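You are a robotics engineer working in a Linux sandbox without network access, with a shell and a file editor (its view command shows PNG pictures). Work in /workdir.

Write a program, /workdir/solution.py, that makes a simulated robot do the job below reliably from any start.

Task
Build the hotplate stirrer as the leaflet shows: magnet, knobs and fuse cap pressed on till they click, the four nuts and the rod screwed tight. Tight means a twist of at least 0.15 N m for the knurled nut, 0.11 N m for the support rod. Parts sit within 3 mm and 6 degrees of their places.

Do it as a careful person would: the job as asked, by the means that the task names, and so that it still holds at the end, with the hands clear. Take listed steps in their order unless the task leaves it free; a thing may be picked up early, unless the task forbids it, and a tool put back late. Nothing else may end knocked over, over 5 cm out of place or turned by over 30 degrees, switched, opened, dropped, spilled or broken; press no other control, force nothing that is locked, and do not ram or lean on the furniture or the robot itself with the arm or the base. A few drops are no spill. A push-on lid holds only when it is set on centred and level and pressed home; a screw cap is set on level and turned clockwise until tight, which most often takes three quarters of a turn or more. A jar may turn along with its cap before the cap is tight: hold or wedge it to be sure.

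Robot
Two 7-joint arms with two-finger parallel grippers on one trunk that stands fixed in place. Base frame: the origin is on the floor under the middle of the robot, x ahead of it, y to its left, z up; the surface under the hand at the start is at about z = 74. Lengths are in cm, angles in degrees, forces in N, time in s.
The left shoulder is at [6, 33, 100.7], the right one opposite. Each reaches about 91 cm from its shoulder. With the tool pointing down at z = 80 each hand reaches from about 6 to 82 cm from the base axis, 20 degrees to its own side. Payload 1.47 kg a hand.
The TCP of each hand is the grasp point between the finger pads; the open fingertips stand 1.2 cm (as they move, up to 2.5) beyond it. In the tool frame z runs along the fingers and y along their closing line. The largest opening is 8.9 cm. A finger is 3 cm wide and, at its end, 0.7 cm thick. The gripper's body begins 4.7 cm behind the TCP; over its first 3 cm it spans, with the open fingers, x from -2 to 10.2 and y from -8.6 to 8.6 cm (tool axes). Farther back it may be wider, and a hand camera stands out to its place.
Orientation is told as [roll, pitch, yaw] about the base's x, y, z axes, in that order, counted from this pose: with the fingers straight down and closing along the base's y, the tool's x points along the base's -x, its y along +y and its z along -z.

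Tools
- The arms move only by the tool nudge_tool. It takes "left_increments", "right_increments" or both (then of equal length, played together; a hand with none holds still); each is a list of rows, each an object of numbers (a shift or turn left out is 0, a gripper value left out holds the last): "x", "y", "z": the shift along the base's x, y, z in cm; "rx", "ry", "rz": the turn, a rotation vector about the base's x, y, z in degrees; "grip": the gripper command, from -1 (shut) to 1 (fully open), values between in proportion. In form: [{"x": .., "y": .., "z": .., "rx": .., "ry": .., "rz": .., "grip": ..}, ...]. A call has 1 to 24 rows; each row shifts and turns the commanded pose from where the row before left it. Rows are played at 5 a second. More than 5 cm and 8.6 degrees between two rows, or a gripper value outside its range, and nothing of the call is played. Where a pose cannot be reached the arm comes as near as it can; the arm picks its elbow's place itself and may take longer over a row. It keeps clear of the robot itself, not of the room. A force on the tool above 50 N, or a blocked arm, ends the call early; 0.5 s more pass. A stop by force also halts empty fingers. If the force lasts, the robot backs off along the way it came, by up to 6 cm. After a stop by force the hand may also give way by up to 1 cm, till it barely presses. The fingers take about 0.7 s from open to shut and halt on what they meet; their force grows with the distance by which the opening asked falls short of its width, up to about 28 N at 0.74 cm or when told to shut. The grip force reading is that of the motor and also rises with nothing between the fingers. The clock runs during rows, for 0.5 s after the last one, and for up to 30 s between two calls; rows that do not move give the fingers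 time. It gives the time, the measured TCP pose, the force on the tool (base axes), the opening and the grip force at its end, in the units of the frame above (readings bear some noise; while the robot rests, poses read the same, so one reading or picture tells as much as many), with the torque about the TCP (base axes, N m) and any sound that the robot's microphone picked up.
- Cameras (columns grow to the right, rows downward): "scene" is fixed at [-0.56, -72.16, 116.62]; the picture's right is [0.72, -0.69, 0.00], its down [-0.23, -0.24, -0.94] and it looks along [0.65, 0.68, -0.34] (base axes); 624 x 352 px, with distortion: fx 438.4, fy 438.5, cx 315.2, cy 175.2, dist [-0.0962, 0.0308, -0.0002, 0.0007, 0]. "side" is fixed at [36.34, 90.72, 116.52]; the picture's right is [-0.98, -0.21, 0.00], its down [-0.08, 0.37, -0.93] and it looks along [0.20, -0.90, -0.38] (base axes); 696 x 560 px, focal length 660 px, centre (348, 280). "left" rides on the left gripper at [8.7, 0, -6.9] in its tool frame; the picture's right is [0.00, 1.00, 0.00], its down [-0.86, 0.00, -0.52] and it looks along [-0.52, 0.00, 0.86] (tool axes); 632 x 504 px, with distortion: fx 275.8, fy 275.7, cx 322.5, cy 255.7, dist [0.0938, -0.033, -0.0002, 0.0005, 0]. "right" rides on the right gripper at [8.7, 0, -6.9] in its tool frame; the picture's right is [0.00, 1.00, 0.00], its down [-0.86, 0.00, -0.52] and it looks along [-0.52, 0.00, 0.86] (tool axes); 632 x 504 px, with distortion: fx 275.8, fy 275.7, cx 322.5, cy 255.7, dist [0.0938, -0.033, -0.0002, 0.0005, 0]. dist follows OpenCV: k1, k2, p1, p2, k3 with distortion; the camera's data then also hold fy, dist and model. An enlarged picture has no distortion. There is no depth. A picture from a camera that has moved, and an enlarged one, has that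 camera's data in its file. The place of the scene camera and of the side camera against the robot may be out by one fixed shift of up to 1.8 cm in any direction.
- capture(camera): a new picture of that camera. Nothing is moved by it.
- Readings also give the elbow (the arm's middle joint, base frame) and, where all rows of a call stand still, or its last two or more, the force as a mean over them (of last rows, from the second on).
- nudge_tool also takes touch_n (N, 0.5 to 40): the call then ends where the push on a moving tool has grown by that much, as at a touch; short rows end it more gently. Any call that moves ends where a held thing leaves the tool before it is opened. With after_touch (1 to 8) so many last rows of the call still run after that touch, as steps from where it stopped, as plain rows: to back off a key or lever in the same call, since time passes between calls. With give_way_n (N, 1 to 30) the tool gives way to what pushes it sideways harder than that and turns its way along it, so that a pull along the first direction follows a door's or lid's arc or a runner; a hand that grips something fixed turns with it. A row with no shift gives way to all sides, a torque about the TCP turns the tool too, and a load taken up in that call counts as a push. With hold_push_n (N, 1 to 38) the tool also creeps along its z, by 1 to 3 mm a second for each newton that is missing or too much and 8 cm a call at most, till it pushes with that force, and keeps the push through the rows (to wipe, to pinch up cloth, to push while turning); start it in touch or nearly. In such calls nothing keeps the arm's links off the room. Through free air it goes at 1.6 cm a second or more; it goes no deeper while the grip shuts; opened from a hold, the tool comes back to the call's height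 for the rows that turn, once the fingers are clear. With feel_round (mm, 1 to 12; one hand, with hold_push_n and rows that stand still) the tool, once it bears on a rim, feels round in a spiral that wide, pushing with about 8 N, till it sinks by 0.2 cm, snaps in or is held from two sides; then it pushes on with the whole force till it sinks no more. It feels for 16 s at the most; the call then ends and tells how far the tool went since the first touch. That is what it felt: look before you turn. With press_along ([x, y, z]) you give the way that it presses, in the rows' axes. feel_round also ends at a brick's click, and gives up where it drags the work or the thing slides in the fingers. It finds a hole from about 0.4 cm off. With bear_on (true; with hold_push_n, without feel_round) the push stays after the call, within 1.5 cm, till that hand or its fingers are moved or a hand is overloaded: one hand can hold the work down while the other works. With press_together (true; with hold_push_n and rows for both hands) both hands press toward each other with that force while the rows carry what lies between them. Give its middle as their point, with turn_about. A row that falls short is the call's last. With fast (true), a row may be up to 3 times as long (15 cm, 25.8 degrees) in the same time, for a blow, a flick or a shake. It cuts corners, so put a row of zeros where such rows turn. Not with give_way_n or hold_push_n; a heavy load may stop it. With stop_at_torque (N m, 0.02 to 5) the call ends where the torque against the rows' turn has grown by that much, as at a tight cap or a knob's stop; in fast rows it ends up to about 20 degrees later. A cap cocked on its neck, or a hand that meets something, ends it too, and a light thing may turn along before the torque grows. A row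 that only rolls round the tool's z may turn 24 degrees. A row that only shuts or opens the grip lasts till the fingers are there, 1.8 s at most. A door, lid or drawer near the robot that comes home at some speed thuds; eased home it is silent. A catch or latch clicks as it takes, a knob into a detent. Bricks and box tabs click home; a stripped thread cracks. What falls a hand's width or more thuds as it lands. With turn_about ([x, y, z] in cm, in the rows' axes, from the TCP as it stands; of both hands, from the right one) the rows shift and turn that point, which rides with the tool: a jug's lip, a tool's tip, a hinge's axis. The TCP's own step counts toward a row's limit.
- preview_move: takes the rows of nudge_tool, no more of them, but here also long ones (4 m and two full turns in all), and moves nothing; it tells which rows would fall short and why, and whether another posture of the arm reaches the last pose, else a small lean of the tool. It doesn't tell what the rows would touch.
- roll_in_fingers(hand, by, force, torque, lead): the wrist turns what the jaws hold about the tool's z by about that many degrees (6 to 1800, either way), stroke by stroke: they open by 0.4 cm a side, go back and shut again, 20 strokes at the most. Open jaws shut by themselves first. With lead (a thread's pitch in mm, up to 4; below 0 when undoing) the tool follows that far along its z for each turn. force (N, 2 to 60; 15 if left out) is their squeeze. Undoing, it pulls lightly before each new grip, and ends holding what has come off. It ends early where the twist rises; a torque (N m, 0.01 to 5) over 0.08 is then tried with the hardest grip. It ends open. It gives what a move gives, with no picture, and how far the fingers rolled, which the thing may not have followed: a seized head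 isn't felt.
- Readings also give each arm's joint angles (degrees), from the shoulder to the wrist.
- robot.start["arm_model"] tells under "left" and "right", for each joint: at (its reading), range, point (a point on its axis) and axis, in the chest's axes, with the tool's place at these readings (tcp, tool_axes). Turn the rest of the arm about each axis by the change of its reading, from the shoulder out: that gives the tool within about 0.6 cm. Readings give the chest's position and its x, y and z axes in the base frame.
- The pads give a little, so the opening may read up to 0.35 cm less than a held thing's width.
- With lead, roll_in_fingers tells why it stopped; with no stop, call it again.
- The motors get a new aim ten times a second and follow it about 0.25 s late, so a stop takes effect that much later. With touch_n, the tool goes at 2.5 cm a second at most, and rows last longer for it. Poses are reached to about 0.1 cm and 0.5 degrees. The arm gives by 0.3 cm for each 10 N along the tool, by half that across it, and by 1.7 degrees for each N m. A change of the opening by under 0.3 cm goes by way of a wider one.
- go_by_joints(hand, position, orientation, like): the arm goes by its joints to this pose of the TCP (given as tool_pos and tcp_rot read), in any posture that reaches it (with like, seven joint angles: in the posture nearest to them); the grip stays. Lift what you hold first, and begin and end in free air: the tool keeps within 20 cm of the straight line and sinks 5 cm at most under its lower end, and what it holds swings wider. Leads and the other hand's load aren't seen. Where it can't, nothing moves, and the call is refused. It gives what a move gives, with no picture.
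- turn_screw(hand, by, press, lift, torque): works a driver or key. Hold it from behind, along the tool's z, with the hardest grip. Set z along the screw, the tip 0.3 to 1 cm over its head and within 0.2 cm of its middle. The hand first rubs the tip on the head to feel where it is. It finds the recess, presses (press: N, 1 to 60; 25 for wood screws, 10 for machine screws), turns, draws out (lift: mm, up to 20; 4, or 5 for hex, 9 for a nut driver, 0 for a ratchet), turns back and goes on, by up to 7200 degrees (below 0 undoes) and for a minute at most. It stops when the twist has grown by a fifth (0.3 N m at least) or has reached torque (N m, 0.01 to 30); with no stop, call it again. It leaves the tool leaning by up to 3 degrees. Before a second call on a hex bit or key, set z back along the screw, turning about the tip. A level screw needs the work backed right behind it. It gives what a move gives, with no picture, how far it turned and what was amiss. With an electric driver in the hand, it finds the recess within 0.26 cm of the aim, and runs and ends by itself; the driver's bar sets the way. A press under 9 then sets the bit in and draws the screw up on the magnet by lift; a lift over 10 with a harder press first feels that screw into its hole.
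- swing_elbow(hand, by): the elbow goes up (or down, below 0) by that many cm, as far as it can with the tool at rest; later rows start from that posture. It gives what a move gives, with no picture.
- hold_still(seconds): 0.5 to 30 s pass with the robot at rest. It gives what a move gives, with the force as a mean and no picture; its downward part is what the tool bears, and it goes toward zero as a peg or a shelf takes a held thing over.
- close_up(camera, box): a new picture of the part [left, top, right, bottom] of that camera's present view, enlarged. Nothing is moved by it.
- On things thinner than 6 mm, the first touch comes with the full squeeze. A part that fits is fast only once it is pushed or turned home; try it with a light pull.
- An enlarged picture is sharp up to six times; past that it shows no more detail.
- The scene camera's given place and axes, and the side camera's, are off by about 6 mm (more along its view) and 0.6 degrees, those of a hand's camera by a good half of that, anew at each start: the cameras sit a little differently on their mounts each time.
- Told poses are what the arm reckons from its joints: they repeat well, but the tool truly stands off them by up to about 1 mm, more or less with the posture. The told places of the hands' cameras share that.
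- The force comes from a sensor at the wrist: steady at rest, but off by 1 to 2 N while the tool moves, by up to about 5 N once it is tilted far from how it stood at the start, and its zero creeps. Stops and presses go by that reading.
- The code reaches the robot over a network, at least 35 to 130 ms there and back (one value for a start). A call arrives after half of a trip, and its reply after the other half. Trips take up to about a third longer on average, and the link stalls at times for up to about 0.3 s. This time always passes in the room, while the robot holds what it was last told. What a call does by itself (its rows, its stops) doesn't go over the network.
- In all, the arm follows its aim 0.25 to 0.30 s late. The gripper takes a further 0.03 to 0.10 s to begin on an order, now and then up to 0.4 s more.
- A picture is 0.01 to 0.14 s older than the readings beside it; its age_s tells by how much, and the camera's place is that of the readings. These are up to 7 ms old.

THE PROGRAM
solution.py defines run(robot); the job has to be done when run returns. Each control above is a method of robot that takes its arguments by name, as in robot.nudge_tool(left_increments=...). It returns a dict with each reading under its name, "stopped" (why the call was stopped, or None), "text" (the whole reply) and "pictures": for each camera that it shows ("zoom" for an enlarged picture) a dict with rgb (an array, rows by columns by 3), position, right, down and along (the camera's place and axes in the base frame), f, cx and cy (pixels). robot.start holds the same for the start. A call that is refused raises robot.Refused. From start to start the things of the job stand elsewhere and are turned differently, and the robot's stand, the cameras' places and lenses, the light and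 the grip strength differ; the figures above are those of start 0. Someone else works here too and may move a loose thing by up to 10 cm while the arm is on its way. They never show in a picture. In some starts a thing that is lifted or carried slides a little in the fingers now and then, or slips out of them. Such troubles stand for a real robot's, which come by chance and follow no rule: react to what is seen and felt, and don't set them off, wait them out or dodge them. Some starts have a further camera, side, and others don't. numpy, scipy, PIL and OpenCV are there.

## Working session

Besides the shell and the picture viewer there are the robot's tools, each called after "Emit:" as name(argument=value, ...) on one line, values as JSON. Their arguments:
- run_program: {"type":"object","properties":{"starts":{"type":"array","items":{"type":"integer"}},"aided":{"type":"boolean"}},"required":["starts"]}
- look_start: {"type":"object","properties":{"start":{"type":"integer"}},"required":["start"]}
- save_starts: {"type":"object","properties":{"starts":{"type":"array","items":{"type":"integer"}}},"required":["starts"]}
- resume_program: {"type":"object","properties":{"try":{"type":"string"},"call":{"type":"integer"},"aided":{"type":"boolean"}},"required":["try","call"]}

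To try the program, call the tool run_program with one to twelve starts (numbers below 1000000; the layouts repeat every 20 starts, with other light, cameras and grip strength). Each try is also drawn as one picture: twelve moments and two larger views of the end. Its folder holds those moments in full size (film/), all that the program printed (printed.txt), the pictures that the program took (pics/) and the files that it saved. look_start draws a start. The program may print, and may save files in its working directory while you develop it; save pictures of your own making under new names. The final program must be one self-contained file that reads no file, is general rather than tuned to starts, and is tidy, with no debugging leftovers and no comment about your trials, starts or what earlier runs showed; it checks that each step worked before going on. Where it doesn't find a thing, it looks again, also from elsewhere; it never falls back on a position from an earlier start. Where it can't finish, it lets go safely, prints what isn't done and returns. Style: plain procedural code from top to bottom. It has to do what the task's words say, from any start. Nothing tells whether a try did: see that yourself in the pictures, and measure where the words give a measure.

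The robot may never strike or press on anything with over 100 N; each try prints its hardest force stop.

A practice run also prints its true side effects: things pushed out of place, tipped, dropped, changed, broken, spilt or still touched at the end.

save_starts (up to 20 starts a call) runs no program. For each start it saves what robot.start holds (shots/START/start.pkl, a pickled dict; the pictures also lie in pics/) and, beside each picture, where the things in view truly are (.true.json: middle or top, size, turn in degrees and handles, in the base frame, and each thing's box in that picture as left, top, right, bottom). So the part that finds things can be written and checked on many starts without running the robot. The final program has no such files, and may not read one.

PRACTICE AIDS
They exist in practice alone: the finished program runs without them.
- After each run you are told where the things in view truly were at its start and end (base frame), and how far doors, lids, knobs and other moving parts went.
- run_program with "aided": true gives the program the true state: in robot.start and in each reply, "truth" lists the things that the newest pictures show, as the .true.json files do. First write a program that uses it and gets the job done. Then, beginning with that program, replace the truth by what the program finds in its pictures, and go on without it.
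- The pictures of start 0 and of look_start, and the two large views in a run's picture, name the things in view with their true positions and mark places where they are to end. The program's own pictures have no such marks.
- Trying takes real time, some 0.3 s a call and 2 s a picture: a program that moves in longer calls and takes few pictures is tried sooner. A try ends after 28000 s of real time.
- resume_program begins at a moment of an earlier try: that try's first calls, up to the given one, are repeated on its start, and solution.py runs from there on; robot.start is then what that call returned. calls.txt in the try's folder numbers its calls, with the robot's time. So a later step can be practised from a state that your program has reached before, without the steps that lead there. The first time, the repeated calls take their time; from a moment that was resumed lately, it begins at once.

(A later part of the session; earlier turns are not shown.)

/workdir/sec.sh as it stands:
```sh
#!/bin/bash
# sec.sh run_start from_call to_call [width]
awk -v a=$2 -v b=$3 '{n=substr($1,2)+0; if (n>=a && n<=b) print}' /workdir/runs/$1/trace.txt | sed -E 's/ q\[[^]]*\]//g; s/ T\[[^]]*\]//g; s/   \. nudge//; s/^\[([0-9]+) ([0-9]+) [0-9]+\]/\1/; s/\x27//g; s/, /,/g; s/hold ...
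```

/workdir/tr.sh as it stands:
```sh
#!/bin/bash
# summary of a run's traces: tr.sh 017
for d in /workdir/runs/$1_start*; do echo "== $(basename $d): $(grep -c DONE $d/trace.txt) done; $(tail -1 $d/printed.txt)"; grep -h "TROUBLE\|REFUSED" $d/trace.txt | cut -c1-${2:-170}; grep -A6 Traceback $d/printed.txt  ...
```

Emit:
run_program(starts=[171,172,174,175,176,177,178,179,161,164,165,166], aided=true)

```text
start 171: the program ran to its end; ended at 1520 s after 807 calls; force stops 0; side effects: none; picture: runs/026_start171/film.png
truly, at the start (base frame, cm): hotplate housing middle [53.2, 8.0, 78.7], turned -87.0 degrees; stirrer motor middle [38.2, -10.3, 76.6], turned 10.0 degrees; circuit board middle [47.4, -37.5, 76.5], turned -170.0 degrees; control panel middle [63.3, -25.8, 76.1], turned -77.0 degrees; fuse middle [46.0, 30.5, 76.2], turned -90.0 degrees; heat shield middle [41.5, 43.5, 76.7], turned -90.0 degrees; ceramic spacer middle [37.8, -33.9, 75.6], turned -21.0 degrees; ceramic spacer middle [34.1, -15.4, 75.6], turned 38.0 degrees; ceramic spacer middle [59.3, -14.6, 75.6], turned 49.0 degrees; ceramic spacer middle [31.5, -24.8, 74.7], turned 93.0 degrees; heater plate middle [58.5, 43.5, 76.9], turned -90.0 degrees; white top plate middle [58.5, 26.5, 77.4], turned -90.0 degrees; ring magnet middle [75.5, -30.2, 74.5], turned -127.0 degrees; red knob middle [30.8, -9.9, 74.9], turned 86.0 degrees; blue knob middle [36.1, -0.4, 74.9], turned -45.0 degrees; fuse cap middle [72.9, 41.7, 75.0], turned -99.0 degrees
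truly, at the end (base frame, cm): hotplate housing middle [44.1, 6.7, 78.7], turned -85.0 degrees; stirrer motor middle [46.2, 6.9, 77.4], turned 37.0 degrees; circuit board middle [35.1, 5.9, 79.5], turned -85.0 degrees; control panel middle [35.2, 5.9, 80.5], turned -85.0 degrees; fuse middle [55.8, 2.6, 81.4], turned -113.0 degrees; heat shield middle [46.3, 6.8, 80.3], turned -175.0 degrees; ceramic spacer middle [40.9, 11.4, 81.0], turned 26.0 degrees; ceramic spacer middle [51.6, 2.2, 81.0], turned 54.0 degrees; ceramic spacer middle [41.7, 1.4, 81.0], turned 79.0 degrees; ceramic spacer middle [50.8, 12.2, 81.0], turned 73.0 degrees; heater plate middle [46.1, 6.8, 82.7], turned -175.0 degrees; white top plate middle [46.3, 7.0, 82.6], turned -85.0 degrees; ring magnet middle [46.2, 6.9, 79.1], turned -87.0 degrees; red knob middle [34.1, 10.4, 81.1], turned 5.0 degrees; blue knob middle [34.9, 1.3, 81.1], turned -111.0 degrees; fuse cap middle [55.8, 2.6, 82.5], turned -130.0 degrees
robot time 1520, real 4560, cpu 121, calls 807, MB 208

start 172: the program ran to its end; ended at 1828 s after 986 calls; force stops 0; side effects: none; picture: runs/026_start172/film.png
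truly, at the start (base frame, cm): hotplate housing middle [46.3, -1.6, 78.7], turned -89.0 degrees; stirrer motor middle [56.4, -16.2, 76.6], turned -172.0 degrees; circuit board middle [46.0, -41.9, 77.3], turned 81.0 degrees; control panel middle [60.5, -33.7, 75.7], turned -43.0 degrees; fuse middle [41.0, 20.5, 76.2], turned -90.0 degrees; heat shield middle [36.5, 33.5, 76.7], turned -90.0 degrees; ceramic spacer middle [43.1, -26.3, 75.6], turned 141.0 degrees; ceramic spacer middle [32.3, -29.5, 75.6], turned -121.0 degrees; ceramic spacer middle [30.9, -24.7, 75.6], turned -130.0 degrees; ceramic spacer middle [29.6, -20.9, 75.6], turned 76.0 degrees; heater plate middle [53.5, 33.5, 76.9], turned -90.0 degrees; white top plate middle [53.5, 16.5, 77.4], turned -90.0 degrees; ring magnet middle [61.3, -46.5, 75.1], turned -21.0 degrees; red knob middle [62.8, -8.0, 74.9], turned 107.0 degrees; blue knob middle [62.5, -20.8, 75.3], turned 12.0 degrees; fuse cap middle [63.4, 21.3, 75.0], turned 161.0 degrees
truly, at the end (base frame, cm): hotplate housing middle [41.4, -3.5, 78.7], turned -89.0 degrees; stirrer motor middle [43.6, -3.4, 77.4], turned -129.0 degrees; circuit board middle [32.3, -3.7, 79.5], turned -88.0 degrees; control panel middle [32.4, -3.7, 80.5], turned -89.0 degrees; fuse middle [52.9, -8.3, 81.4], turned -107.0 degrees; heat shield middle [43.5, -3.5, 80.3], turned -88.0 degrees; ceramic spacer middle [38.5, 1.4, 81.0], turned -147.0 degrees; ceramic spacer middle [38.7, -8.7, 81.0], turned -74.0 degrees; ceramic spacer middle [48.6, -8.4, 81.0], turned -76.0 degrees; ceramic spacer middle [48.5, 1.6, 81.0], turned -24.0 degrees; heater plate middle [43.5, -3.5, 82.7], turned -179.0 degrees; white top plate middle [43.4, -3.4, 82.6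], turned -88.0 degrees; ring magnet middle [43.6, -3.4, 79.1], turned 25.0 degrees; red knob middle [31.6, 0.9, 81.1], turned -164.0 degrees; blue knob middle [31.9, -8.3, 81.1], turned -2.0 degrees; fuse cap middle [52.9, -8.3, 82.5], turned 136.0 degrees
setback: the blue knob has left the fingers
setback: the rod does not go into its seat
Stopped: no rod was found. Not done: rod
robot time 1828, real 5093, cpu 145, calls 986, MB 229

start 174: the program ran to its end; ended at 1589 s after 895 calls; force stops 0; side effects: none; picture: runs/026_start174/film.png
truly, at the start (base frame, cm): hotplate housing middle [53.6, -2.7, 78.7], turned -90.0 degrees; stirrer motor middle [56.3, -14.9, 76.6], turned -172.0 degrees; circuit board middle [57.0, -38.5, 77.3], turned -90.0 degrees; control panel middle [66.0, -42.2, 76.1], turned 98.0 degrees; fuse middle [51.0, 20.5, 76.2], turned -90.0 degrees; heat shield middle [46.5, 33.5, 76.7], turned -90.0 degrees; ceramic spacer middle [66.2, -25.0, 75.6], turned 178.0 degrees; ceramic spacer middle [73.1, 1.4, 75.0], turned 35.0 degrees; ceramic spacer middle [50.1, -14.9, 75.6], turned -70.0 degrees; ceramic spacer middle [43.7, -46.8, 75.6], turned 1.0 degrees; heater plate middle [63.5, 33.5, 76.9], turned -90.0 degrees; white top plate middle [63.5, 16.5, 77.4], turned -90.0 degrees; ring magnet middle [40.4, -38.9, 75.1], turned 54.0 degrees; red knob middle [47.5, -26.2, 75.5], turned -156.0 degrees; blue knob middle [65.4, -14.0, 75.4], turned -97.0 degrees; fuse cap middle [36.4, 10.9, 75.0], turned -42.0 degrees
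truly, at the end (base frame, cm): hotplate housing middle [49.3, -3.5, 78.7], turned -89.0 degrees; stirrer motor middle [51.4, -3.4, 77.4], turned -170.0 degrees; circuit board middle [40.3, -3.6, 79.5], turned -89.0 degrees; control panel middle [40.4, -3.6, 80.5], turned -89.0 degrees; fuse middle [60.6, -8.3, 81.4], turned -111.0 degrees; heat shield middle [51.4, -3.5, 80.3], turned -89.0 degrees; ceramic spacer middle [46.3, 1.5, 81.0], turned -160.0 degrees; ceramic spacer middle [46.4, -8.5, 81.0], turned -40.0 degrees; ceramic spacer middle [56.5, -8.4, 81.0], turned -50.0 degrees; ceramic spacer middle [56.3, 1.6, 81.0], turned 51.0 degrees; heater plate middle [51.5, -3.5, 82.7], turned -89.0 degrees; white top plate middle [51.4, -3.6, 82.6], turned -89.0 degrees; ring magnet middle [51.4, -3.4, 79.1], turned 95.0 degrees; red knob middle [39.6, 1.0, 81.1], turned -119.0 degrees; blue knob middle [39.7, -8.2, 81.1], turned -140.0 degrees; fuse cap middle [60.7, -8.2, 82.5], turned -50.0 degrees
setback: the top plate has left the hands
robot time 1589, real 4636, cpu 139, calls 895, MB 211

start 175: the program ran to its end; ended at 1927 s after 1066 calls; force stops 0; side effects: none; picture: runs/026_start175/film.png
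truly, at the start (base frame, cm): hotplate housing middle [61.9, 2.8, 78.7], turned -92.0 degrees; stirrer motor middle [63.2, -12.4, 76.6], turned -59.0 degrees; circuit board middle [42.1, -22.0, 76.3], turned 92.0 degrees; control panel middle [80.1, -38.4, 75.4], turned -9.0 degrees; fuse middle [55.8, 25.7, 76.2], turned -89.0 degrees; heat shield middle [51.1, 38.7, 76.7], turned -89.0 degrees; ceramic spacer middle [44.5, 2.0, 75.0], turned -90.0 degrees; ceramic spacer middle [74.3, -21.7, 75.6], turned 131.0 degrees; ceramic spacer middle [42.0, -10.1, 74.7], turned -82.0 degrees; ceramic spacer middle [51.4, -39.8, 75.6], turned -171.0 degrees; heater plate middle [68.1, 38.9, 76.9], turned -89.0 degrees; white top plate middle [68.3, 21.9, 77.4], turned -89.0 degrees; ring magnet middle [42.5, -4.2, 74.5], turned 147.0 degrees; red knob middle [55.2, -8.8, 75.3], turned -13.0 degrees; blue knob middle [42.3, -38.2, 75.2], turned 130.0 degrees; fuse cap middle [40.4, 6.5, 75.0], turned -12.0 degrees
truly, at the end (base frame, cm): hotplate housing middle [51.0, 2.3, 78.7], turned -91.0 degrees; stirrer motor middle [53.2, 2.3, 77.4], turned -47.0 degrees; circuit board middle [42.0, 2.5, 79.5], turned -91.0 degrees; control panel middle [42.1, 2.5, 80.5], turned -91.0 degrees; fuse middle [62.2, -3.0, 81.4], turned -111.0 degrees; heat shield middle [53.2, 2.2, 80.3], turned -91.0 degrees; ceramic spacer middle [58.2, 7.1, 81.0], turned -73.0 degrees; ceramic spacer middle [48.0, -2.7, 81.0], turned 166.0 degrees; ceramic spacer middle [57.9, -2.9, 81.0], turned -101.0 degrees; ceramic spacer middle [48.2, 7.4, 81.0], turned -111.0 degrees; heater plate middle [53.0, 2.2, 82.7], turned -91.0 degrees; white top plate middle [52.9, 2.2, 82.6], turned -91.0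 degrees; ring magnet middle [53.2, 2.3, 79.1], turned 132.0 degrees; red knob middle [41.5, 7.1, 81.1], turned 55.0 degrees; blue knob middle [41.3, -2.1, 81.1], turned -164.0 degrees; fuse cap middle [62.2, -3.0, 82.5], turned 8.0 degrees
setback: the nut does not get tight
setback: the nut does not get tight
robot time 1927, real 5883, cpu 162, calls 1066, MB 241

start 176: the program ran to its end; ended at 1624 s after 883 calls; force stops 0; side effects: none; picture: runs/026_start176/film.png
truly, at the start (base frame, cm): hotplate housing middle [60.5, 3.6, 78.7], turned -88.0 degrees; stirrer motor middle [77.4, -12.6, 76.5], turned 31.0 degrees; circuit board middle [55.6, -42.8, 76.5], turned 152.0 degrees; control panel middle [71.6, -33.5, 76.1], turned -90.0 degrees; fuse middle [56.0, 25.5, 76.2], turned -90.0 degrees; heat shield middle [51.5, 38.5, 76.7], turned -90.0 degrees; ceramic spacer middle [41.9, -34.5, 75.0], turned 38.0 degrees; ceramic spacer middle [42.1, -14.1, 75.0], turned 62.0 degrees; ceramic spacer middle [43.9, -29.3, 75.6], turned -56.0 degrees; ceramic spacer middle [79.6, -27.1, 75.0], turned 57.0 degrees; heater plate middle [68.5, 38.5, 76.9], turned -90.0 degrees; white top plate middle [68.5, 21.5, 77.4], turned -90.0 degrees; ring magnet middle [51.0, -20.3, 75.1], turned -170.0 degrees; red knob middle [66.8, -15.2, 75.5], turned -45.0 degrees; blue knob middle [90.6, -24.6, 74.9], turned -31.0 degrees; fuse cap middle [40.8, 25.0, 75.0], turned 93.0 degrees
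truly, at the end (base frame, cm): hotplate housing middle [51.4, 1.0, 78.7], turned -88.0 degrees; stirrer motor middle [53.6, 1.1, 77.4], turned 35.0 degrees; circuit board middle [42.4, 0.6, 79.5], turned -87.0 degrees; control panel middle [42.5, 0.6, 80.5], turned -88.0 degrees; fuse middle [63.0, -3.5, 81.4], turned -110.0 degrees; heat shield middle [53.6, 1.2, 80.3], turned -177.0 degrees; ceramic spacer middle [58.4, 6.3, 81.0], turned 69.0 degrees; ceramic spacer middle [58.8, -3.7, 81.0], turned 69.0 degrees; ceramic spacer middle [48.4, 5.8, 81.0], turned -16.0 degrees; ceramic spacer middle [48.8, -4.1, 81.0], turned -39.0 degrees; heater plate middle [53.7, 1.1, 82.7], turned -88.0 degrees; white top plate middle [53.6, 0.9, 82.6], turned -88.0 degrees; ring magnet middle [53.6, 1.1, 79.1], turned -158.0 degrees; red knob middle [41.6, 5.1, 81.1], turned -27.0 degrees; blue knob middle [42.0, -4.0, 81.1], turned -37.0 degrees; fuse cap middle [63.0, -3.5, 82.5], turned 73.0 degrees
setback: the shield has left the fingers
robot time 1624, real 4710, cpu 137, calls 883, MB 211

start 177: the program ran to its end; ended at 768 s after 316 calls; force stops 0; side effects: hp fuse cap on the floor; picture: runs/026_start177/film.png
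truly, at the start (base frame, cm): hotplate housing middle [58.1, -6.8, 78.7], turned -93.0 degrees; stirrer motor middle [46.1, -27.2, 76.6], turned -68.0 degrees; circuit board middle [52.2, -43.0, 77.3], turned -171.0 degrees; control panel middle [71.8, -44.3, 75.6], turned -67.0 degrees; fuse middle [50.6, 16.6, 76.2], turned -91.0 degrees; heat shield middle [46.4, 29.7, 76.7], turned -91.0 degrees; ceramic spacer middle [35.8, -2.3, 75.0], turned 62.0 degrees; ceramic spacer middle [35.8, -30.5, 75.0], turned -171.0 degrees; ceramic spacer middle [52.7, -33.8, 75.6], turned 125.0 degrees; ceramic spacer middle [48.1, -18.6, 75.0], turned 108.0 degrees; heater plate middle [63.4, 29.3, 76.9], turned -91.0 degrees; white top plate middle [63.0, 12.3, 77.4], turned -91.0 degrees; ring magnet middle [66.5, -32.5, 75.1], turned -90.0 degrees; red knob middle [53.6, -20.1, 75.5], turned -72.0 degrees; blue knob middle [47.5, -53.3, 75.3], turned 108.0 degrees; fuse cap middle [35.4, -11.8, 75.0], turned -119.0 degrees
truly, at the end (base frame, cm): hotplate housing middle [46.1, -8.1, 78.7], turned -93.0 degrees; stirrer motor middle [48.3, -8.2, 77.5], turned -49.0 degrees; circuit board middle [37.0, -7.6, 79.5], turned -93.0 degrees; control panel middle [71.8, -44.3, 75.6], turned -67.0 degrees; fuse middle [57.2, -13.7, 81.4], turned -110.0 degrees; heat shield middle [46.4, 29.7, 76.7], turned -91.0 degrees; ceramic spacer middle [42.0, -23.1, 75.6], turned 39.0 degrees; ceramic spacer middle [35.8, -30.5, 75.0], turned -171.0 degrees; ceramic spacer middle [52.7, -33.8, 75.6], turned 125.0 degrees; ceramic spacer middle [48.1, -18.6, 75.0], turned 108.0 degrees; heater plate middle [63.4, 29.3, 76.9], turned -91.0 degrees; white top plate middle [63.0, 12.3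, 77.4], turned -91.0 degrees; ring magnet middle [66.5, -32.5, 75.1], turned -90.0 degrees; red knob middle [53.6, -20.1, 75.5], turned -72.0 degrees; blue knob middle [47.5, -53.3, 75.3], turned 108.0 degrees; fuse cap middle [37.9, -18.7, 1.0], turned -39.0 degrees
setback: the cap cannot be taken where it is
setback: the cap cannot be taken where it is
setback: the cap cannot be taken where it is
setback: the cap cannot be taken where it is
setback: the cap cannot be taken where it is
setback: the fingers missed the cap
setback: the fingers missed the cap
setback: the fingers missed the cap
setback: the fingers missed the cap
setback: the fingers missed the cap
setback: the fingers missed the cap
Stopped: the cap could not be built in. Not done: cap, panel, magnet, red knob, blue knob, shield, spacer, spacer, spacer, spacer, heater, nut, nut, nut, nut, top, rod
robot time 768, real 1459, cpu 252, calls 316, MB 238

start 178: the program ran to its end; ended at 1482 s after 802 calls; force stops 0; side effects: none; picture: runs/026_start178/film.png
truly, at the start (base frame, cm): hotplate housing middle [61.0, 2.1, 78.7], turned -85.0 degrees; stirrer motor middle [66.4, -16.0, 76.6], turned 107.0 degrees; circuit board middle [47.0, -41.1, 76.5], turned -7.0 degrees; control panel middle [65.3, -35.1, 75.9], turned -94.0 degrees; fuse middle [54.1, 25.1, 76.2], turned -91.0 degrees; heat shield middle [49.8, 38.1, 76.7], turned -91.0 degrees; ceramic spacer middle [42.6, -8.7, 75.0], turned -157.0 degrees; ceramic spacer middle [56.3, -36.1, 75.6], turned 153.0 degrees; ceramic spacer middle [73.8, -41.1, 75.6], turned -36.0 degrees; ceramic spacer middle [41.7, -15.0, 75.0], turned -78.0 degrees; heater plate middle [66.8, 37.9, 76.9], turned -91.0 degrees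; white top plate middle [66.5, 20.9, 77.4], turned -91.0 degrees; ring magnet middle [74.9, -25.8, 75.1], turned -155.0 degrees; red knob middle [41.0, -33.4, 74.9], turned -58.0 degrees; blue knob middle [46.8, -31.0, 75.5], turned -58.0 degrees; fuse cap middle [43.3, 27.0, 75.6], turned 101.0 degrees
truly, at the end (base frame, cm): hotplate housing middle [51.1, 0.9, 78.7], turned -85.0 degrees; stirrer motor middle [53.3, 1.2, 77.4], turned 149.0 degrees; circuit board middle [42.1, 0.2, 79.5], turned -85.0 degrees; control panel middle [42.3, 0.2, 80.5], turned -85.0 degrees; fuse middle [62.8, -3.1, 81.4], turned -107.0 degrees; heat shield middle [53.2, 1.0, 80.3], turned -175.0 degrees; ceramic spacer middle [57.7, 6.5, 81.0], turned -168.0 degrees; ceramic spacer middle [47.8, 5.7, 81.0], turned -159.0 degrees; ceramic spacer middle [48.6, -4.4, 81.0], turned -2.0 degrees; ceramic spacer middle [58.6, -3.5, 81.0], turned -71.0 degrees; heater plate middle [53.2, 1.0, 82.7], turned -85.0 degrees; white top plate middle [53.3, 1.2, 82.6], turned -86.0 degrees; ring magnet middle [53.3, 1.2, 79.1], turned -121.0 degrees; red knob middle [41.1, 4.7, 81.1], turned 19.0 degrees; blue knob middle [41.9, -4.5, 81.1], turned -60.0 degrees; fuse cap middle [62.8, -3.1, 82.5], turned 74.0 degrees
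robot time 1482, real 4140, cpu 112, calls 802, MB 208

start 179: the program crashed; ended at 2606 s after 1373 calls; force stops 0; side effects: hp nut1 is still touched; picture: runs/026_start179/film.png
truly, at the start (base frame, cm): hotplate housing middle [59.0, 2.3, 78.7], turned -95.0 degrees; stirrer motor middle [43.9, -25.8, 76.6], turned -83.0 degrees; circuit board middle [56.3, -28.5, 76.9], turned 30.0 degrees; control panel middle [71.6, -33.5, 76.1], turned -90.0 degrees; fuse middle [57.4, 25.8, 76.2], turned -92.0 degrees; heat shield middle [53.4, 39.0, 76.7], turned -92.0 degrees; ceramic spacer middle [42.6, 5.8, 75.0], turned 39.0 degrees; ceramic spacer middle [78.8, -15.8, 75.0], turned 54.0 degrees; ceramic spacer middle [79.3, -43.0, 75.0], turned 85.0 degrees; ceramic spacer middle [78.7, -19.6, 75.0], turned 89.0 degrees; heater plate middle [70.4, 38.3, 76.9], turned -92.0 degrees; white top plate middle [69.7, 21.3, 77.4], turned -92.0 degrees; ring magnet middle [55.6, -38.7, 75.1], turned -97.0 degrees; red knob middle [84.0, -32.2, 74.9], turned -43.0 degrees; blue knob middle [43.1, -16.0, 75.4], turned 45.0 degrees; fuse cap middle [41.3, 19.8, 75.0], turned 89.0 degrees
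truly, at the end (base frame, cm): hotplate housing middle [52.1, 1.2, 78.7], turned -94.0 degrees; stirrer motor middle [54.3, 1.0, 77.4], turned -68.0 degrees; circuit board middle [43.1, 1.8, 79.5], turned -94.0 degrees; control panel middle [43.2, 1.9, 80.5], turned -94.0 degrees; fuse middle [63.0, -4.6, 81.4], turned -113.0 degrees; heat shield middle [54.3, 1.0, 80.3], turned -94.0 degrees; ceramic spacer middle [48.9, -3.7, 81.0], turned 23.0 degrees; ceramic spacer middle [58.9, -4.3, 81.0], turned -7.0 degrees; ceramic spacer middle [49.6, 6.3, 81.0], turned -113.0 degrees; ceramic spacer middle [59.6, 5.7, 81.0], turned 111.0 degrees; heater plate middle [54.3, 1.0, 82.7], turned -94.0 degrees; white top plate middle [69.7, 21.3, 77.4], turned -92.0 degrees; ring magnet middle [54.3, 1.0, 79.1], turned -55.0 degrees; red knob middle [42.8, 6.5, 81.1], turned 23.0 degrees; blue knob middle [42.2, -2.7, 81.1], turned 105.0 degrees; fuse cap middle [63.1, -4.6, 82.5], turned 78.0 degrees
setback: the fingers missed the spacer
setback: the spacer cannot be taken where it is
setback: the spacer cannot be taken where it is
setback: the spacer cannot be taken where it is
setback: the spacer cannot be taken where it is
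setback: the spacer cannot be taken where it is
setback: the spacer cannot be taken where it is
setback: the nut has left the fingers
setback: the nut does not get tight
setback: the nut does not get tight
setback: the nut does not get tight
setback: the nut does not get tight
Stopped: 'robot time cap'. Not done: nut, top, rod
robot time 2598, real 8823, cpu 180, calls 1371, MB 226
Traceback (most recent call last):
  File "solution.py", line 1963, in run
    try: _run(_Robot(robot))
         ~~~~^^^^^^^^^^^^^^^
  File "solution.py", line 1867, in run
    park(job, hand)
    ~~~~^^^^^^^^^^^
  File "solution.py", line 949, in park
    travel(job, hand, goal)
    ~~~~~~^^^^^^^^^^^^^^^^^
  File "solution.py", line 941, in travel
    if all(follow(job, hand, leg, width) and (again or not cramped(job, hand)) for leg in legs):
       ~~~^^^^^^^^^^^^^^^^^^^^^^^^^^^^^^^^^^^^^^^^^^^^^^^^^^^^^^^^^^^^^^^^^^^^^^^^^^^^^^^^^^^^^
  File "solution.py", line 941, in <genexpr>
    if all(follow(job, hand, leg, width) and (again or not cramped(job, hand)) for leg in legs):
           ~~~~~~^^^^^^^^^^^^^^^^^^^^^^^
  File "solution.py", line 898, in follow
    if play(job, hand, rows):
       ~~~~^^^^^^^^^^^^^^^^^
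  File "solution.py", line 806, in play
    reply = note(job, job['robot'].nudge_tool(**{hand + '_increments': rows[done:done + 24]}, **options))
                      ~~~~~~~~~~~~~~~~~~~~~~~^^^^^^^^^^^^^^^^^^^^^^^^^^^^^^^^^^^^^^^^^^^^^^^^^^^^^^^^^^^
  File "solution.py", line 1886, in call
    if reply.get('time_s', 0) > CAP: raise KeyError('robot time cap')
                                     ^^^^^^^^^^^^^^^^^^^^^^^^^^^^^^^^
KeyError: 'robot time cap'

start 161: the program ran to its end; ended at 1595 s after 851 calls; force stops 0; side effects: none; picture: runs/026_start161/film.png
truly, at the start (base frame, cm): hotplate housing middle [62.9, 8.1, 78.7], turned -94.0 degrees; stirrer motor middle [74.4, -7.1, 76.6], turned 146.0 degrees; circuit board middle [44.8, -13.5, 76.5], turned -1.0 degrees; control panel middle [70.4, -29.5, 76.1], turned -90.0 degrees; fuse middle [56.4, 31.0, 76.2], turned -89.0 degrees; heat shield middle [51.7, 44.0, 76.7], turned -89.0 degrees; ceramic spacer middle [53.9, -30.0, 75.6], turned -46.0 degrees; ceramic spacer middle [77.0, -18.6, 74.7], turned 91.0 degrees; ceramic spacer middle [55.3, -9.6, 75.6], turned 73.0 degrees; ceramic spacer middle [71.3, -14.8, 75.6], turned 130.0 degrees; heater plate middle [68.7, 44.2, 76.9], turned -89.0 degrees; white top plate middle [68.9, 27.2, 77.4], turned -89.0 degrees; ring magnet middle [88.3, -30.8, 74.5], turned 95.0 degrees; red knob middle [45.4, -22.1, 75.5], turned 91.0 degrees; blue knob middle [44.6, 4.8, 74.9], turned -22.0 degrees; fuse cap middle [41.9, 31.4, 75.0], turned 69.0 degrees
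truly, at the end (base frame, cm): hotplate housing middle [50.9, 6.9, 78.7], turned -93.0 degrees; stirrer motor middle [53.1, 6.8, 77.4], turned 149.0 degrees; circuit board middle [41.9, 7.3, 79.5], turned -93.0 degrees; control panel middle [42.0, 7.3, 80.5], turned -93.0 degrees; fuse middle [61.9, 1.3, 81.4], turned -101.0 degrees; heat shield middle [53.1, 6.7, 80.3], turned -93.0 degrees; ceramic spacer middle [58.3, 11.5, 81.0], turned -8.0 degrees; ceramic spacer middle [47.8, 2.0, 81.0], turned 62.0 degrees; ceramic spacer middle [57.8, 1.6, 81.0], turned 79.0 degrees; ceramic spacer middle [48.3, 12.1, 81.0], turned 160.0 degrees; heater plate middle [53.0, 6.7, 82.7], turned -93.0 degrees; white top plate middle [52.8, 6.8, 82.6], turned -94.0 degrees; ring magnet middle [53.1, 6.8, 79.1], turned 133.0 degrees; red knob middle [41.6, 11.9, 81.1], turned 32.0 degrees; blue knob middle [41.1, 2.8, 81.1], turned -12.0 degrees; fuse cap middle [62.0, 1.3, 82.5], turned 46.0 degrees
setback: the fingers missed the magnet
robot time 1595, real 4394, cpu 137, calls 851, MB 229

start 164: the program ran to its end; ended at 1769 s after 1027 calls; force stops 1, the hardest at 50 N; side effects: none; picture: runs/026_start164/film.png
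truly, at the start (base frame, cm): hotplate housing middle [46.0, -3.0, 78.7], turned -90.0 degrees; stirrer motor middle [56.5, -19.5, 76.6], turned -90.0 degrees; circuit board middle [44.6, -48.3, 76.7], turned -140.0 degrees; control panel middle [65.0, -37.2, 75.5], turned 38.0 degrees; fuse middle [42.4, 20.4, 76.2], turned -89.0 degrees; heat shield middle [37.8, 33.3, 76.7], turned -89.0 degrees; ceramic spacer middle [33.2, -37.5, 75.6], turned -123.0 degrees; ceramic spacer middle [49.3, -38.7, 75.6], turned 78.0 degrees; ceramic spacer middle [29.4, -33.1, 75.6], turned -139.0 degrees; ceramic spacer middle [62.6, -18.0, 74.7], turned -86.0 degrees; heater plate middle [54.8, 33.5, 76.9], turned -89.0 degrees; white top plate middle [55.0, 16.5, 77.4], turned -89.0 degrees; ring magnet middle [59.3, -26.0, 75.1], turned -108.0 degrees; red knob middle [46.5, -15.5, 75.5], turned -46.0 degrees; blue knob middle [28.1, -22.9, 75.4], turned 76.0 degrees; fuse cap middle [27.4, -5.8, 75.0], turned 114.0 degrees
truly, at the end (base frame, cm): hotplate housing middle [42.7, -3.5, 78.7], turned -89.0 degrees; stirrer motor middle [45.0, -3.5, 77.4], turned -46.0 degrees; circuit board middle [33.7, -3.6, 79.5], turned -89.0 degrees; control panel middle [33.9, -3.6, 80.5], turned -89.0 degrees; fuse middle [54.2, -8.4, 81.4], turned -116.0 degrees; heat shield middle [45.0, -3.6, 80.3], turned -89.0 degrees; ceramic spacer middle [50.0, -8.4, 81.0], turned -59.0 degrees; ceramic spacer middle [39.8, 1.5, 81.0], turned 102.0 degrees; ceramic spacer middle [49.9, 1.6, 81.0], turned 143.0 degrees; ceramic spacer middle [39.9, -8.5, 81.0], turned -165.0 degrees; heater plate middle [45.0, -3.6, 82.7], turned -90.0 degrees; white top plate middle [45.1, -3.7, 82.6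], turned -89.0 degrees; ring magnet middle [45.0, -3.5, 79.1], turned -76.0 degrees; red knob middle [33.0, 0.9, 81.1], turned -60.0 degrees; blue knob middle [33.2, -8.3, 81.1], turned 61.0 degrees; fuse cap middle [54.1, -8.4, 82.5], turned 94.0 degrees
setback: the left arm met something
setback: the rod does not get tight
setback: the right arm did not get to [46.  8. 94.]
setback: the rod does not get tight
robot time 1769, real 5249, cpu 140, calls 1027, MB 212

start 165: the program ran to its end; ended at 1736 s after 906 calls; force stops 0; side effects: none; picture: runs/026_start165/film.png
truly, at the start (base frame, cm): hotplate housing middle [57.4, 2.3, 78.7], turned -84.0 degrees; stirrer motor middle [55.9, -14.2, 76.6], turned 68.0 degrees; circuit board middle [53.0, -43.4, 76.4], turned -13.0 degrees; control panel middle [71.9, -32.5, 75.5], turned 79.0 degrees; fuse middle [52.6, 26.5, 76.2], turned -89.0 degrees; heat shield middle [47.8, 39.4, 76.7], turned -89.0 degrees; ceramic spacer middle [35.9, -8.1, 75.0], turned 152.0 degrees; ceramic spacer middle [40.3, -13.8, 75.6], turned -68.0 degrees; ceramic spacer middle [70.8, -16.3, 75.6], turned 60.0 degrees; ceramic spacer middle [57.5, -27.3, 75.6], turned 176.0 degrees; heater plate middle [64.8, 39.7, 76.9], turned -89.0 degrees; white top plate middle [65.2, 22.7, 77.4], turned -89.0 degrees; ring magnet middle [64.7, -21.1, 75.1], turned -13.0 degrees; red knob middle [36.1, -26.7, 74.9], turned 145.0 degrees; blue knob middle [44.2, -30.5, 75.5], turned -114.0 degrees; fuse cap middle [39.1, 24.4, 75.3], turned 76.0 degrees
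truly, at the end (base frame, cm): hotplate housing middle [49.7, 2.5, 78.7], turned -85.0 degrees; stirrer motor middle [51.8, 2.7, 77.4], turned 104.0 degrees; circuit board middle [40.7, 1.6, 79.5], turned -85.0 degrees; control panel middle [40.8, 1.7, 80.5], turned -85.0 degrees; fuse middle [61.4, -1.5, 81.4], turned -109.0 degrees; heat shield middle [51.8, 2.7, 80.3], turned -175.0 degrees; ceramic spacer middle [56.4, 8.1, 81.0], turned 147.0 degrees; ceramic spacer middle [57.3, -2.0, 81.0], turned -65.0 degrees; ceramic spacer middle [47.3, -2.8, 81.0], turned 82.0 degrees; ceramic spacer middle [46.4, 7.2, 81.0], turned -154.0 degrees; heater plate middle [51.8, 2.6, 82.7], turned -85.0 degrees; white top plate middle [52.0, 2.4, 82.6], turned -85.0 degrees; ring magnet middle [51.8, 2.7, 79.1], turned 15.0 degrees; red knob middle [39.6, 6.2, 81.1], turned -128.0 degrees; blue knob middle [40.5, -3.0, 81.1], turned -110.0 degrees; fuse cap middle [61.4, -1.5, 82.5], turned 29.0 degrees
setback: the fingers missed the nut
setback: the nut cannot be taken where it is
setback: the nut cannot be taken where it is
robot time 1736, real 4734, cpu 191, calls 903, MB 227

start 166: the program ran to its end; ended at 1570 s after 839 calls; force stops 0; side effects: none; picture: runs/026_start166/film.png
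truly, at the start (base frame, cm): hotplate housing middle [61.1, 7.3, 78.7], turned -92.0 degrees; stirrer motor middle [66.8, -14.4, 76.6], turned -35.0 degrees; circuit board middle [65.9, -31.2, 77.3], turned -114.0 degrees; control panel middle [80.9, -27.6, 75.1], turned 119.0 degrees; fuse middle [57.7, 31.9, 76.2], turned -88.0 degrees; heat shield middle [52.8, 44.8, 76.7], turned -88.0 degrees; ceramic spacer middle [77.9, 7.0, 75.0], turned -30.0 degrees; ceramic spacer middle [49.0, -8.2, 75.6], turned 34.0 degrees; ceramic spacer middle [53.6, -32.5, 75.6], turned 145.0 degrees; ceramic spacer middle [51.2, -23.6, 75.6], turned -178.0 degrees; heater plate middle [69.8, 45.3, 76.9], turned -88.0 degrees; white top plate middle [70.3, 28.3, 77.4], turned -88.0 degrees; ring magnet middle [57.4, -17.7, 75.1], turned -88.0 degrees; red knob middle [40.6, -9.1, 74.9], turned 111.0 degrees; blue knob middle [65.7, -5.8, 75.5], turned -165.0 degrees; fuse cap middle [42.1, 37.9, 75.0], turned 163.0 degrees
truly, at the end (base frame, cm): hotplate housing middle [51.0, 6.6, 78.7], turned -92.0 degrees; stirrer motor middle [53.2, 6.6, 77.4], turned 14.0 degrees; circuit board middle [42.0, 6.9, 79.5], turned -92.0 degrees; control panel middle [42.1, 6.9, 80.5], turned -92.0 degrees; fuse middle [62.3, 1.2, 81.4], turned -112.0 degrees; heat shield middle [53.2, 6.6, 80.3], turned -92.0 degrees; ceramic spacer middle [48.1, 1.6, 81.0], turned -150.0 degrees; ceramic spacer middle [58.4, 11.3, 81.0], turned 61.0 degrees; ceramic spacer middle [48.4, 11.7, 81.0], turned -165.0 degrees; ceramic spacer middle [58.0, 1.3, 81.0], turned -152.0 degrees; heater plate middle [53.2, 6.5, 82.7], turned -92.0 degrees; white top plate middle [53.1, 6.6, 82.6], turned -92.0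 degrees; ring magnet middle [53.2, 6.6, 79.1], turned -64.0 degrees; red knob middle [41.6, 11.5, 81.1], turned 40.0 degrees; blue knob middle [41.3, 2.3, 81.1], turned 126.0 degrees; fuse cap middle [62.2, 1.2, 82.5], turned 121.0 degrees
setback: the panel is not in its seat
robot time 1570, real 4338, cpu 132, calls 839, MB 228
```

```bash
cd /workdir; ./tr.sh 026 140 | uniq -f3 -c | cut -c1-170
```

```text
      1 == 026_start161: 20 done; robot time 1595, real 4394, cpu 137, calls 851, MB 229
      1 [216 434 858] TROUBLE in build_in RuntimeError('the fingers missed the magnet')
      1 == 026_start164: 20 done; robot time 1769, real 5249, cpu 140, calls 1027, MB 212
      1 [775 1337 3831] TROUBLE in build_in RuntimeError('the left arm met something')
      1 [883 1538 4593] TROUBLE in build_in RuntimeError('the rod does not get tight')
      1 [918 1594 4732] TROUBLE in build_in RuntimeError('the right arm did not get to [46.  8. 94.]')
      1 [978 1694 5066] TROUBLE in build_in RuntimeError('the rod does not get tight')
      1 == 026_start165: 20 done; robot time 1736, real 4734, cpu 191, calls 903, MB 227
      1 [32 87 210] TROUBLE in set_housing RuntimeError('the fingers missed the nut')
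      3 [528 962 2311] REFUSED go_by_joints it found no way there; nothing moved
      2 [688 1267 3298] TROUBLE in build_in RuntimeError('the nut cannot be taken where it is')
      1 == 026_start166: 20 done; robot time 1570, real 4338, cpu 132, calls 839, MB 228
      1 [215 401 791] TROUBLE in build_in RuntimeError('the panel is not in its seat')
      1 == 026_start171: 20 done; robot time 1520, real 4560, cpu 121, calls 807, MB 208
      1 == 026_start172: 19 done; robot time 1828, real 5093, cpu 145, calls 986, MB 229
      1 [286 528 1065] TROUBLE in build_in RuntimeError('the blue knob has left the fingers')
      1 [906 1649 4790] TROUBLE in build_in RuntimeError('the rod does not go into its seat')
      1 [985 1824 5088] TROUBLE in build_in LookupError('no rod was found')
      1 == 026_start174: 20 done; robot time 1589, real 4636, cpu 139, calls 895, MB 211
      1 [765 1348 3805] TROUBLE in build_in RuntimeError('the top plate has left the hands')
      1 == 026_start175: 20 done; robot time 1927, real 5883, cpu 162, calls 1066, MB 241
      2 [690 1222 3329] TROUBLE in build_in RuntimeError('the nut does not get tight')
      1 == 026_start176: 20 done; robot time 1624, real 4710, cpu 137, calls 883, MB 211
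      1 [297 544 1090] TROUBLE in build_in RuntimeError('the shield has left the fingers')
      1 == 026_start177: 3 done; robot time 768, real 1459, cpu 252, calls 316, MB 238
      5 [184 384 789] TROUBLE in build_in RuntimeError('the cap cannot be taken where it is')
      6 [240 622 1242] TROUBLE in build_in RuntimeError('the fingers missed the cap')
      1 == 026_start178: 20 done; robot time 1482, real 4140, cpu 112, calls 802, MB 208
      1 == 026_start179: 17 done; KeyError: 'robot time cap'
      1 [33 82 208] TROUBLE in set_housing RuntimeError('the fingers missed the spacer')
      6 [427 759 1510] TROUBLE in build_in RuntimeError('the spacer cannot be taken where it is')
      1 [769 1374 3449] TROUBLE in build_in RuntimeError('the nut has left the fingers')
      4 [905 1636 5183] TROUBLE in build_in RuntimeError('the nut does not get tight')
      1 [1371 2598 8813] TROUBLE in build_in KeyError('robot time cap')
      1   File "solution.py", line 1963, in run
      1     try: _run(_Robot(robot))
```

```bash
cd /workdir; n=$(grep "build_in ('rod'" runs/026_start172/trace.txt | head -1 | sed -E 's/^\[([0-9]+).*/\1/'); ./sec.sh 026_start172 $n $((n+48)) 260
```

```text
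871 inspect #89 top [43.32 -3.44 82.56] yaw 1.7 tilt 0.0 support 0.88 moved [-0.09  0.3  -0.04] TRUE [43.3,-3.6,82.6] 2 T0
871 DONE top
871 build_in (rod,11.31,5,5.8,7.1,4)
872  5  l [39.55,11.8,102.44] [0.2,-0.1,147.8] F[-0.9,0.2,0.2] w0.00/23  
874  10  l [39.58,11.77,102.45] [-0.1,-0.1,87.5] F[-1.0,0.1,0.2] w0.00/22  
875 inspect #90 rod [39.01 12.63 86.33] yaw 0.0 tilt 0.0 support 0.76 moved [-0.53  0.84  1.86] 
875 plan left cost 0.8 lean 0 drop 0.00 take [39.01 12.63 94.31] w121 put [52.5   1.45 99.13] w314 cpu 0.1
875 pick rod
876  1  l [38.96,12.61,102.43] [-0.1,-0.1,89.3] F[-0.4,0.1,0.2] w2.99/0  
877  3  l [38.98,12.64,97.84] [0.2,0.2,89.3] F[-0.8,0.0,0.4] w2.99/0  
878  11 {touch_n: 4} l [38.98,12.64,94.29] [-0.2,-0.1,89.3] F[-0.8,0.2,0.1] w2.99/0  
879  1  l [38.98,12.64,94.3] [-0.1,0.0,89.3] F[-0.77,0.1,0.16] w0.99/28  
879 lift
880  5 {touch_n: 9} l [39.01,12.64,96.29] [-0.2,0.0,89.3] F[-0.7,0.1,-1.8] w0.99/28  
880 put_in (rod,11.31,5,5.8,7.1,4)
881  24  l [49.46,4.09,103.3] [0.1,0.0,-124.5] F[-0.7,0.1,-1.6] w0.99/28  
882  6  l [52.54,1.43,103.33] [0.2,0.0,-80.5] F[-0.9,0.2,-1.4] w0.99/28  
883  2  l [52.48,1.5,100.86] [-0.2,-0.1,-80.5] F[-0.3,-0.3,-1.4] w0.99/28  
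884 check_hold #91 rod [52.47  1.55 92.9 ] yaw -80.5 tilt 0.2 support 0.78 moved [0.01 0.06 0.01] 
885 track_housing #92 housing [41.2  -3.58 78.65] yaw 0.9 tilt 0.0 support 0.78 moved [-0.1   0.21  0.  ] TRUE [41.3,-3.7,78.7] 1 T0
886  1  l [52.51,1.52,100.8] [-0.2,-0.1,-80.5] F[-0.6,0.2,-1.4] w0.99/27  
887  1  l [52.38,1.49,100.82] [-0.2,-0.1,-80.5] F[-0.6,0.4,-1.3] w0.99/28  
888  1  l [52.47,1.58,100.76] [-0.3,0.4,-80.5] F[-1.0,0.0,-1.4] w0.99/28  
889  2 {touch_n: 4} l [52.52,1.53,100.58] [-0.2,0.0,-80.5] F[-0.9,-0.2,-0.1] w0.99/28 STOP 2 (left hand): the force on the tool changed by as much as was asked; the c 
890  5 {HP: 4,feel_round: 3} l [52.66,1.32,100.22] [0.1,0.9,-80.6] F[-1.27,0.15,2.41] w0.99/28 STOP 5 (left hand): it sank and bears again,or is held from two sides; the comm [the left tool went since the first touch: [0.14,-0.21,-0.36]]
891  2 {touch_n: 9} l [52.65,1.28,100.8] [0.1,0.9,-80.6] F[-0.9,0.1,-1.3] w0.99/28  
892 check_hold #93 rod [52.67  1.35 92.85] yaw -80.6 tilt 0.7 support 0.78 moved [ 0.01 -0.12  0.01] 
893 track_housing #94 housing [41.23 -3.49 78.65] yaw 0.5 tilt 0.0 support 0.76 moved [0.03 0.09 0.  ] TRUE [41.4,-3.6,78.7] 1 T0
894  1  l [52.49,1.74,100.78] [-0.4,0.4,-80.6] F[-0.8,0.4,-1.7] w0.99/28  
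895  1  l [52.51,1.64,100.85] [-0.3,0.4,-80.6] F[-0.8,-0.1,-1.6] w0.99/28  
896  1  l [52.53,1.56,100.8] [0.2,0.0,-80.6] F[-0.7,-0.1,-1.8] w0.99/28  
897  2 {touch_n: 4} l [52.63,1.62,100.25] [0.0,-0.2,-80.6] F[2.4,-0.9,-2.0] w0.99/27 STOP 2 (left hand): the force on the tool changed by as much as was asked; the c 
898  5 {HP: 4,feel_round: 3} l [52.66,1.6,100.24] [-0.2,0.2,-81.1] F[-0.06,0.07,2.37] w0.99/28 STOP 5 (left hand): it sank and bears again,or is held from two sides; the comm [the left tool went since the first touch: [0.02,-0.01,-0.01]]
899  2 {touch_n: 9} l [52.65,1.62,100.72] [-0.4,0.2,-81.1] F[-0.8,0.0,-1.8] w0.99/28  
900 check_hold #95 rod [52.62  1.67 92.78] yaw -81.1 tilt 0.1 support 0.78 moved [0.01 0.09 0.01] 
901 track_housing #96 housing [41.27 -3.36 78.65] yaw 1.0 tilt 0.0 support 0.76 moved [ 0.04  0.13 -0.  ] TRUE [41.4,-3.5,78.7] 1 T0
902  1  l [52.65,1.71,100.85] [-0.3,0.2,-81.1] F[-0.7,0.0,-1.5] w0.99/28  
903  1  l [52.48,1.82,100.74] [-0.3,0.2,-81.1] F[-0.6,-0.1,-1.3] w0.99/28  
904  2 {touch_n: 4} l [52.55,1.76,100.56] [-0.3,0.6,-81.1] F[-0.3,-0.2,-0.4] w0.99/28 STOP 2 (left hand): the force on the tool changed by as much as was asked; the c 
905  5 {HP: 4,feel_round: 3} l [52.46,1.48,100.5] [-0.3,0.5,-82.3] F[-0.63,0.09,2.47] w0.96/28  [the left tool went since the first touch: [-0.02,-0.25,-0.06]]
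906  1 {touch_n: 9} l [52.46,1.5,100.62] [-0.3,0.5,-81.3] F[-0.6,0.1,-1.3] w0.96/27  
906 TROUBLE in build_in RuntimeError(the rod does not go into its seat)
906 recover
906 set_down
907  24  l [40.96,10.93,103.14] [-0.3,0.5,118.4] F[-0.7,0.3,-1.7] w0.96/28  
908  4  l [38.94,12.67,103.23] [-0.5,0.5,89.5] F[-0.8,-0.1,-1.6] w0.96/28  
909  4  l [38.97,12.7,96.23] [-0.8,0.3,89.0] F[-1.0,0.2,-1.6] w0.96/28  
910  14 {touch_n: 3} l [39.05,12.68,95.3] [-0.8,0.3,89.0] F[-0.8,0.0,0.2] w0.96/28 STOP 9 (left hand): the force on the tool changed by as much as was asked; the c 
911  5 {HP: 4,feel_round: 3} l [39.07,12.5,95.27] [-0.7,0.5,88.1] F[-0.96,0.25,2.37] w0.96/28  [the left tool went since the first touch: [0.03,-0.17,-0.05]]
911 let_go
912  1  l [39.07,12.49,95.15] [-0.6,0.0,88.1] F[-0.78,0.12,0.47] w1.72/0  
913  7  l [39.07,12.5,101.68] [-0.7,0.4,88.9] F[-0.9,-0.1,-0.2] w1.72/0  
913 build_in (rod,11.31,5,5.8,7.1,4)
914  3  l [39.08,12.41,105.36] [0.0,-0.2,98.4] F[-0.6,0.2,-0.2] w1.72/0  
916  10  l [39.15,12.37,105.31] [0.0,-0.2,38.0] F[-0.6,0.2,-0.1] w1.72/0  
917 inspect #97 rod [39.15 14.41 77.14] yaw 0.0 tilt 0.0 support 0.12 moved [  0.02   2.01 -10.19] 
918  11  l [50.5,39.67,102.03] [0.0,0.1,23.4] F[-0.6,-0.1,0.0] w8.89/0  
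```

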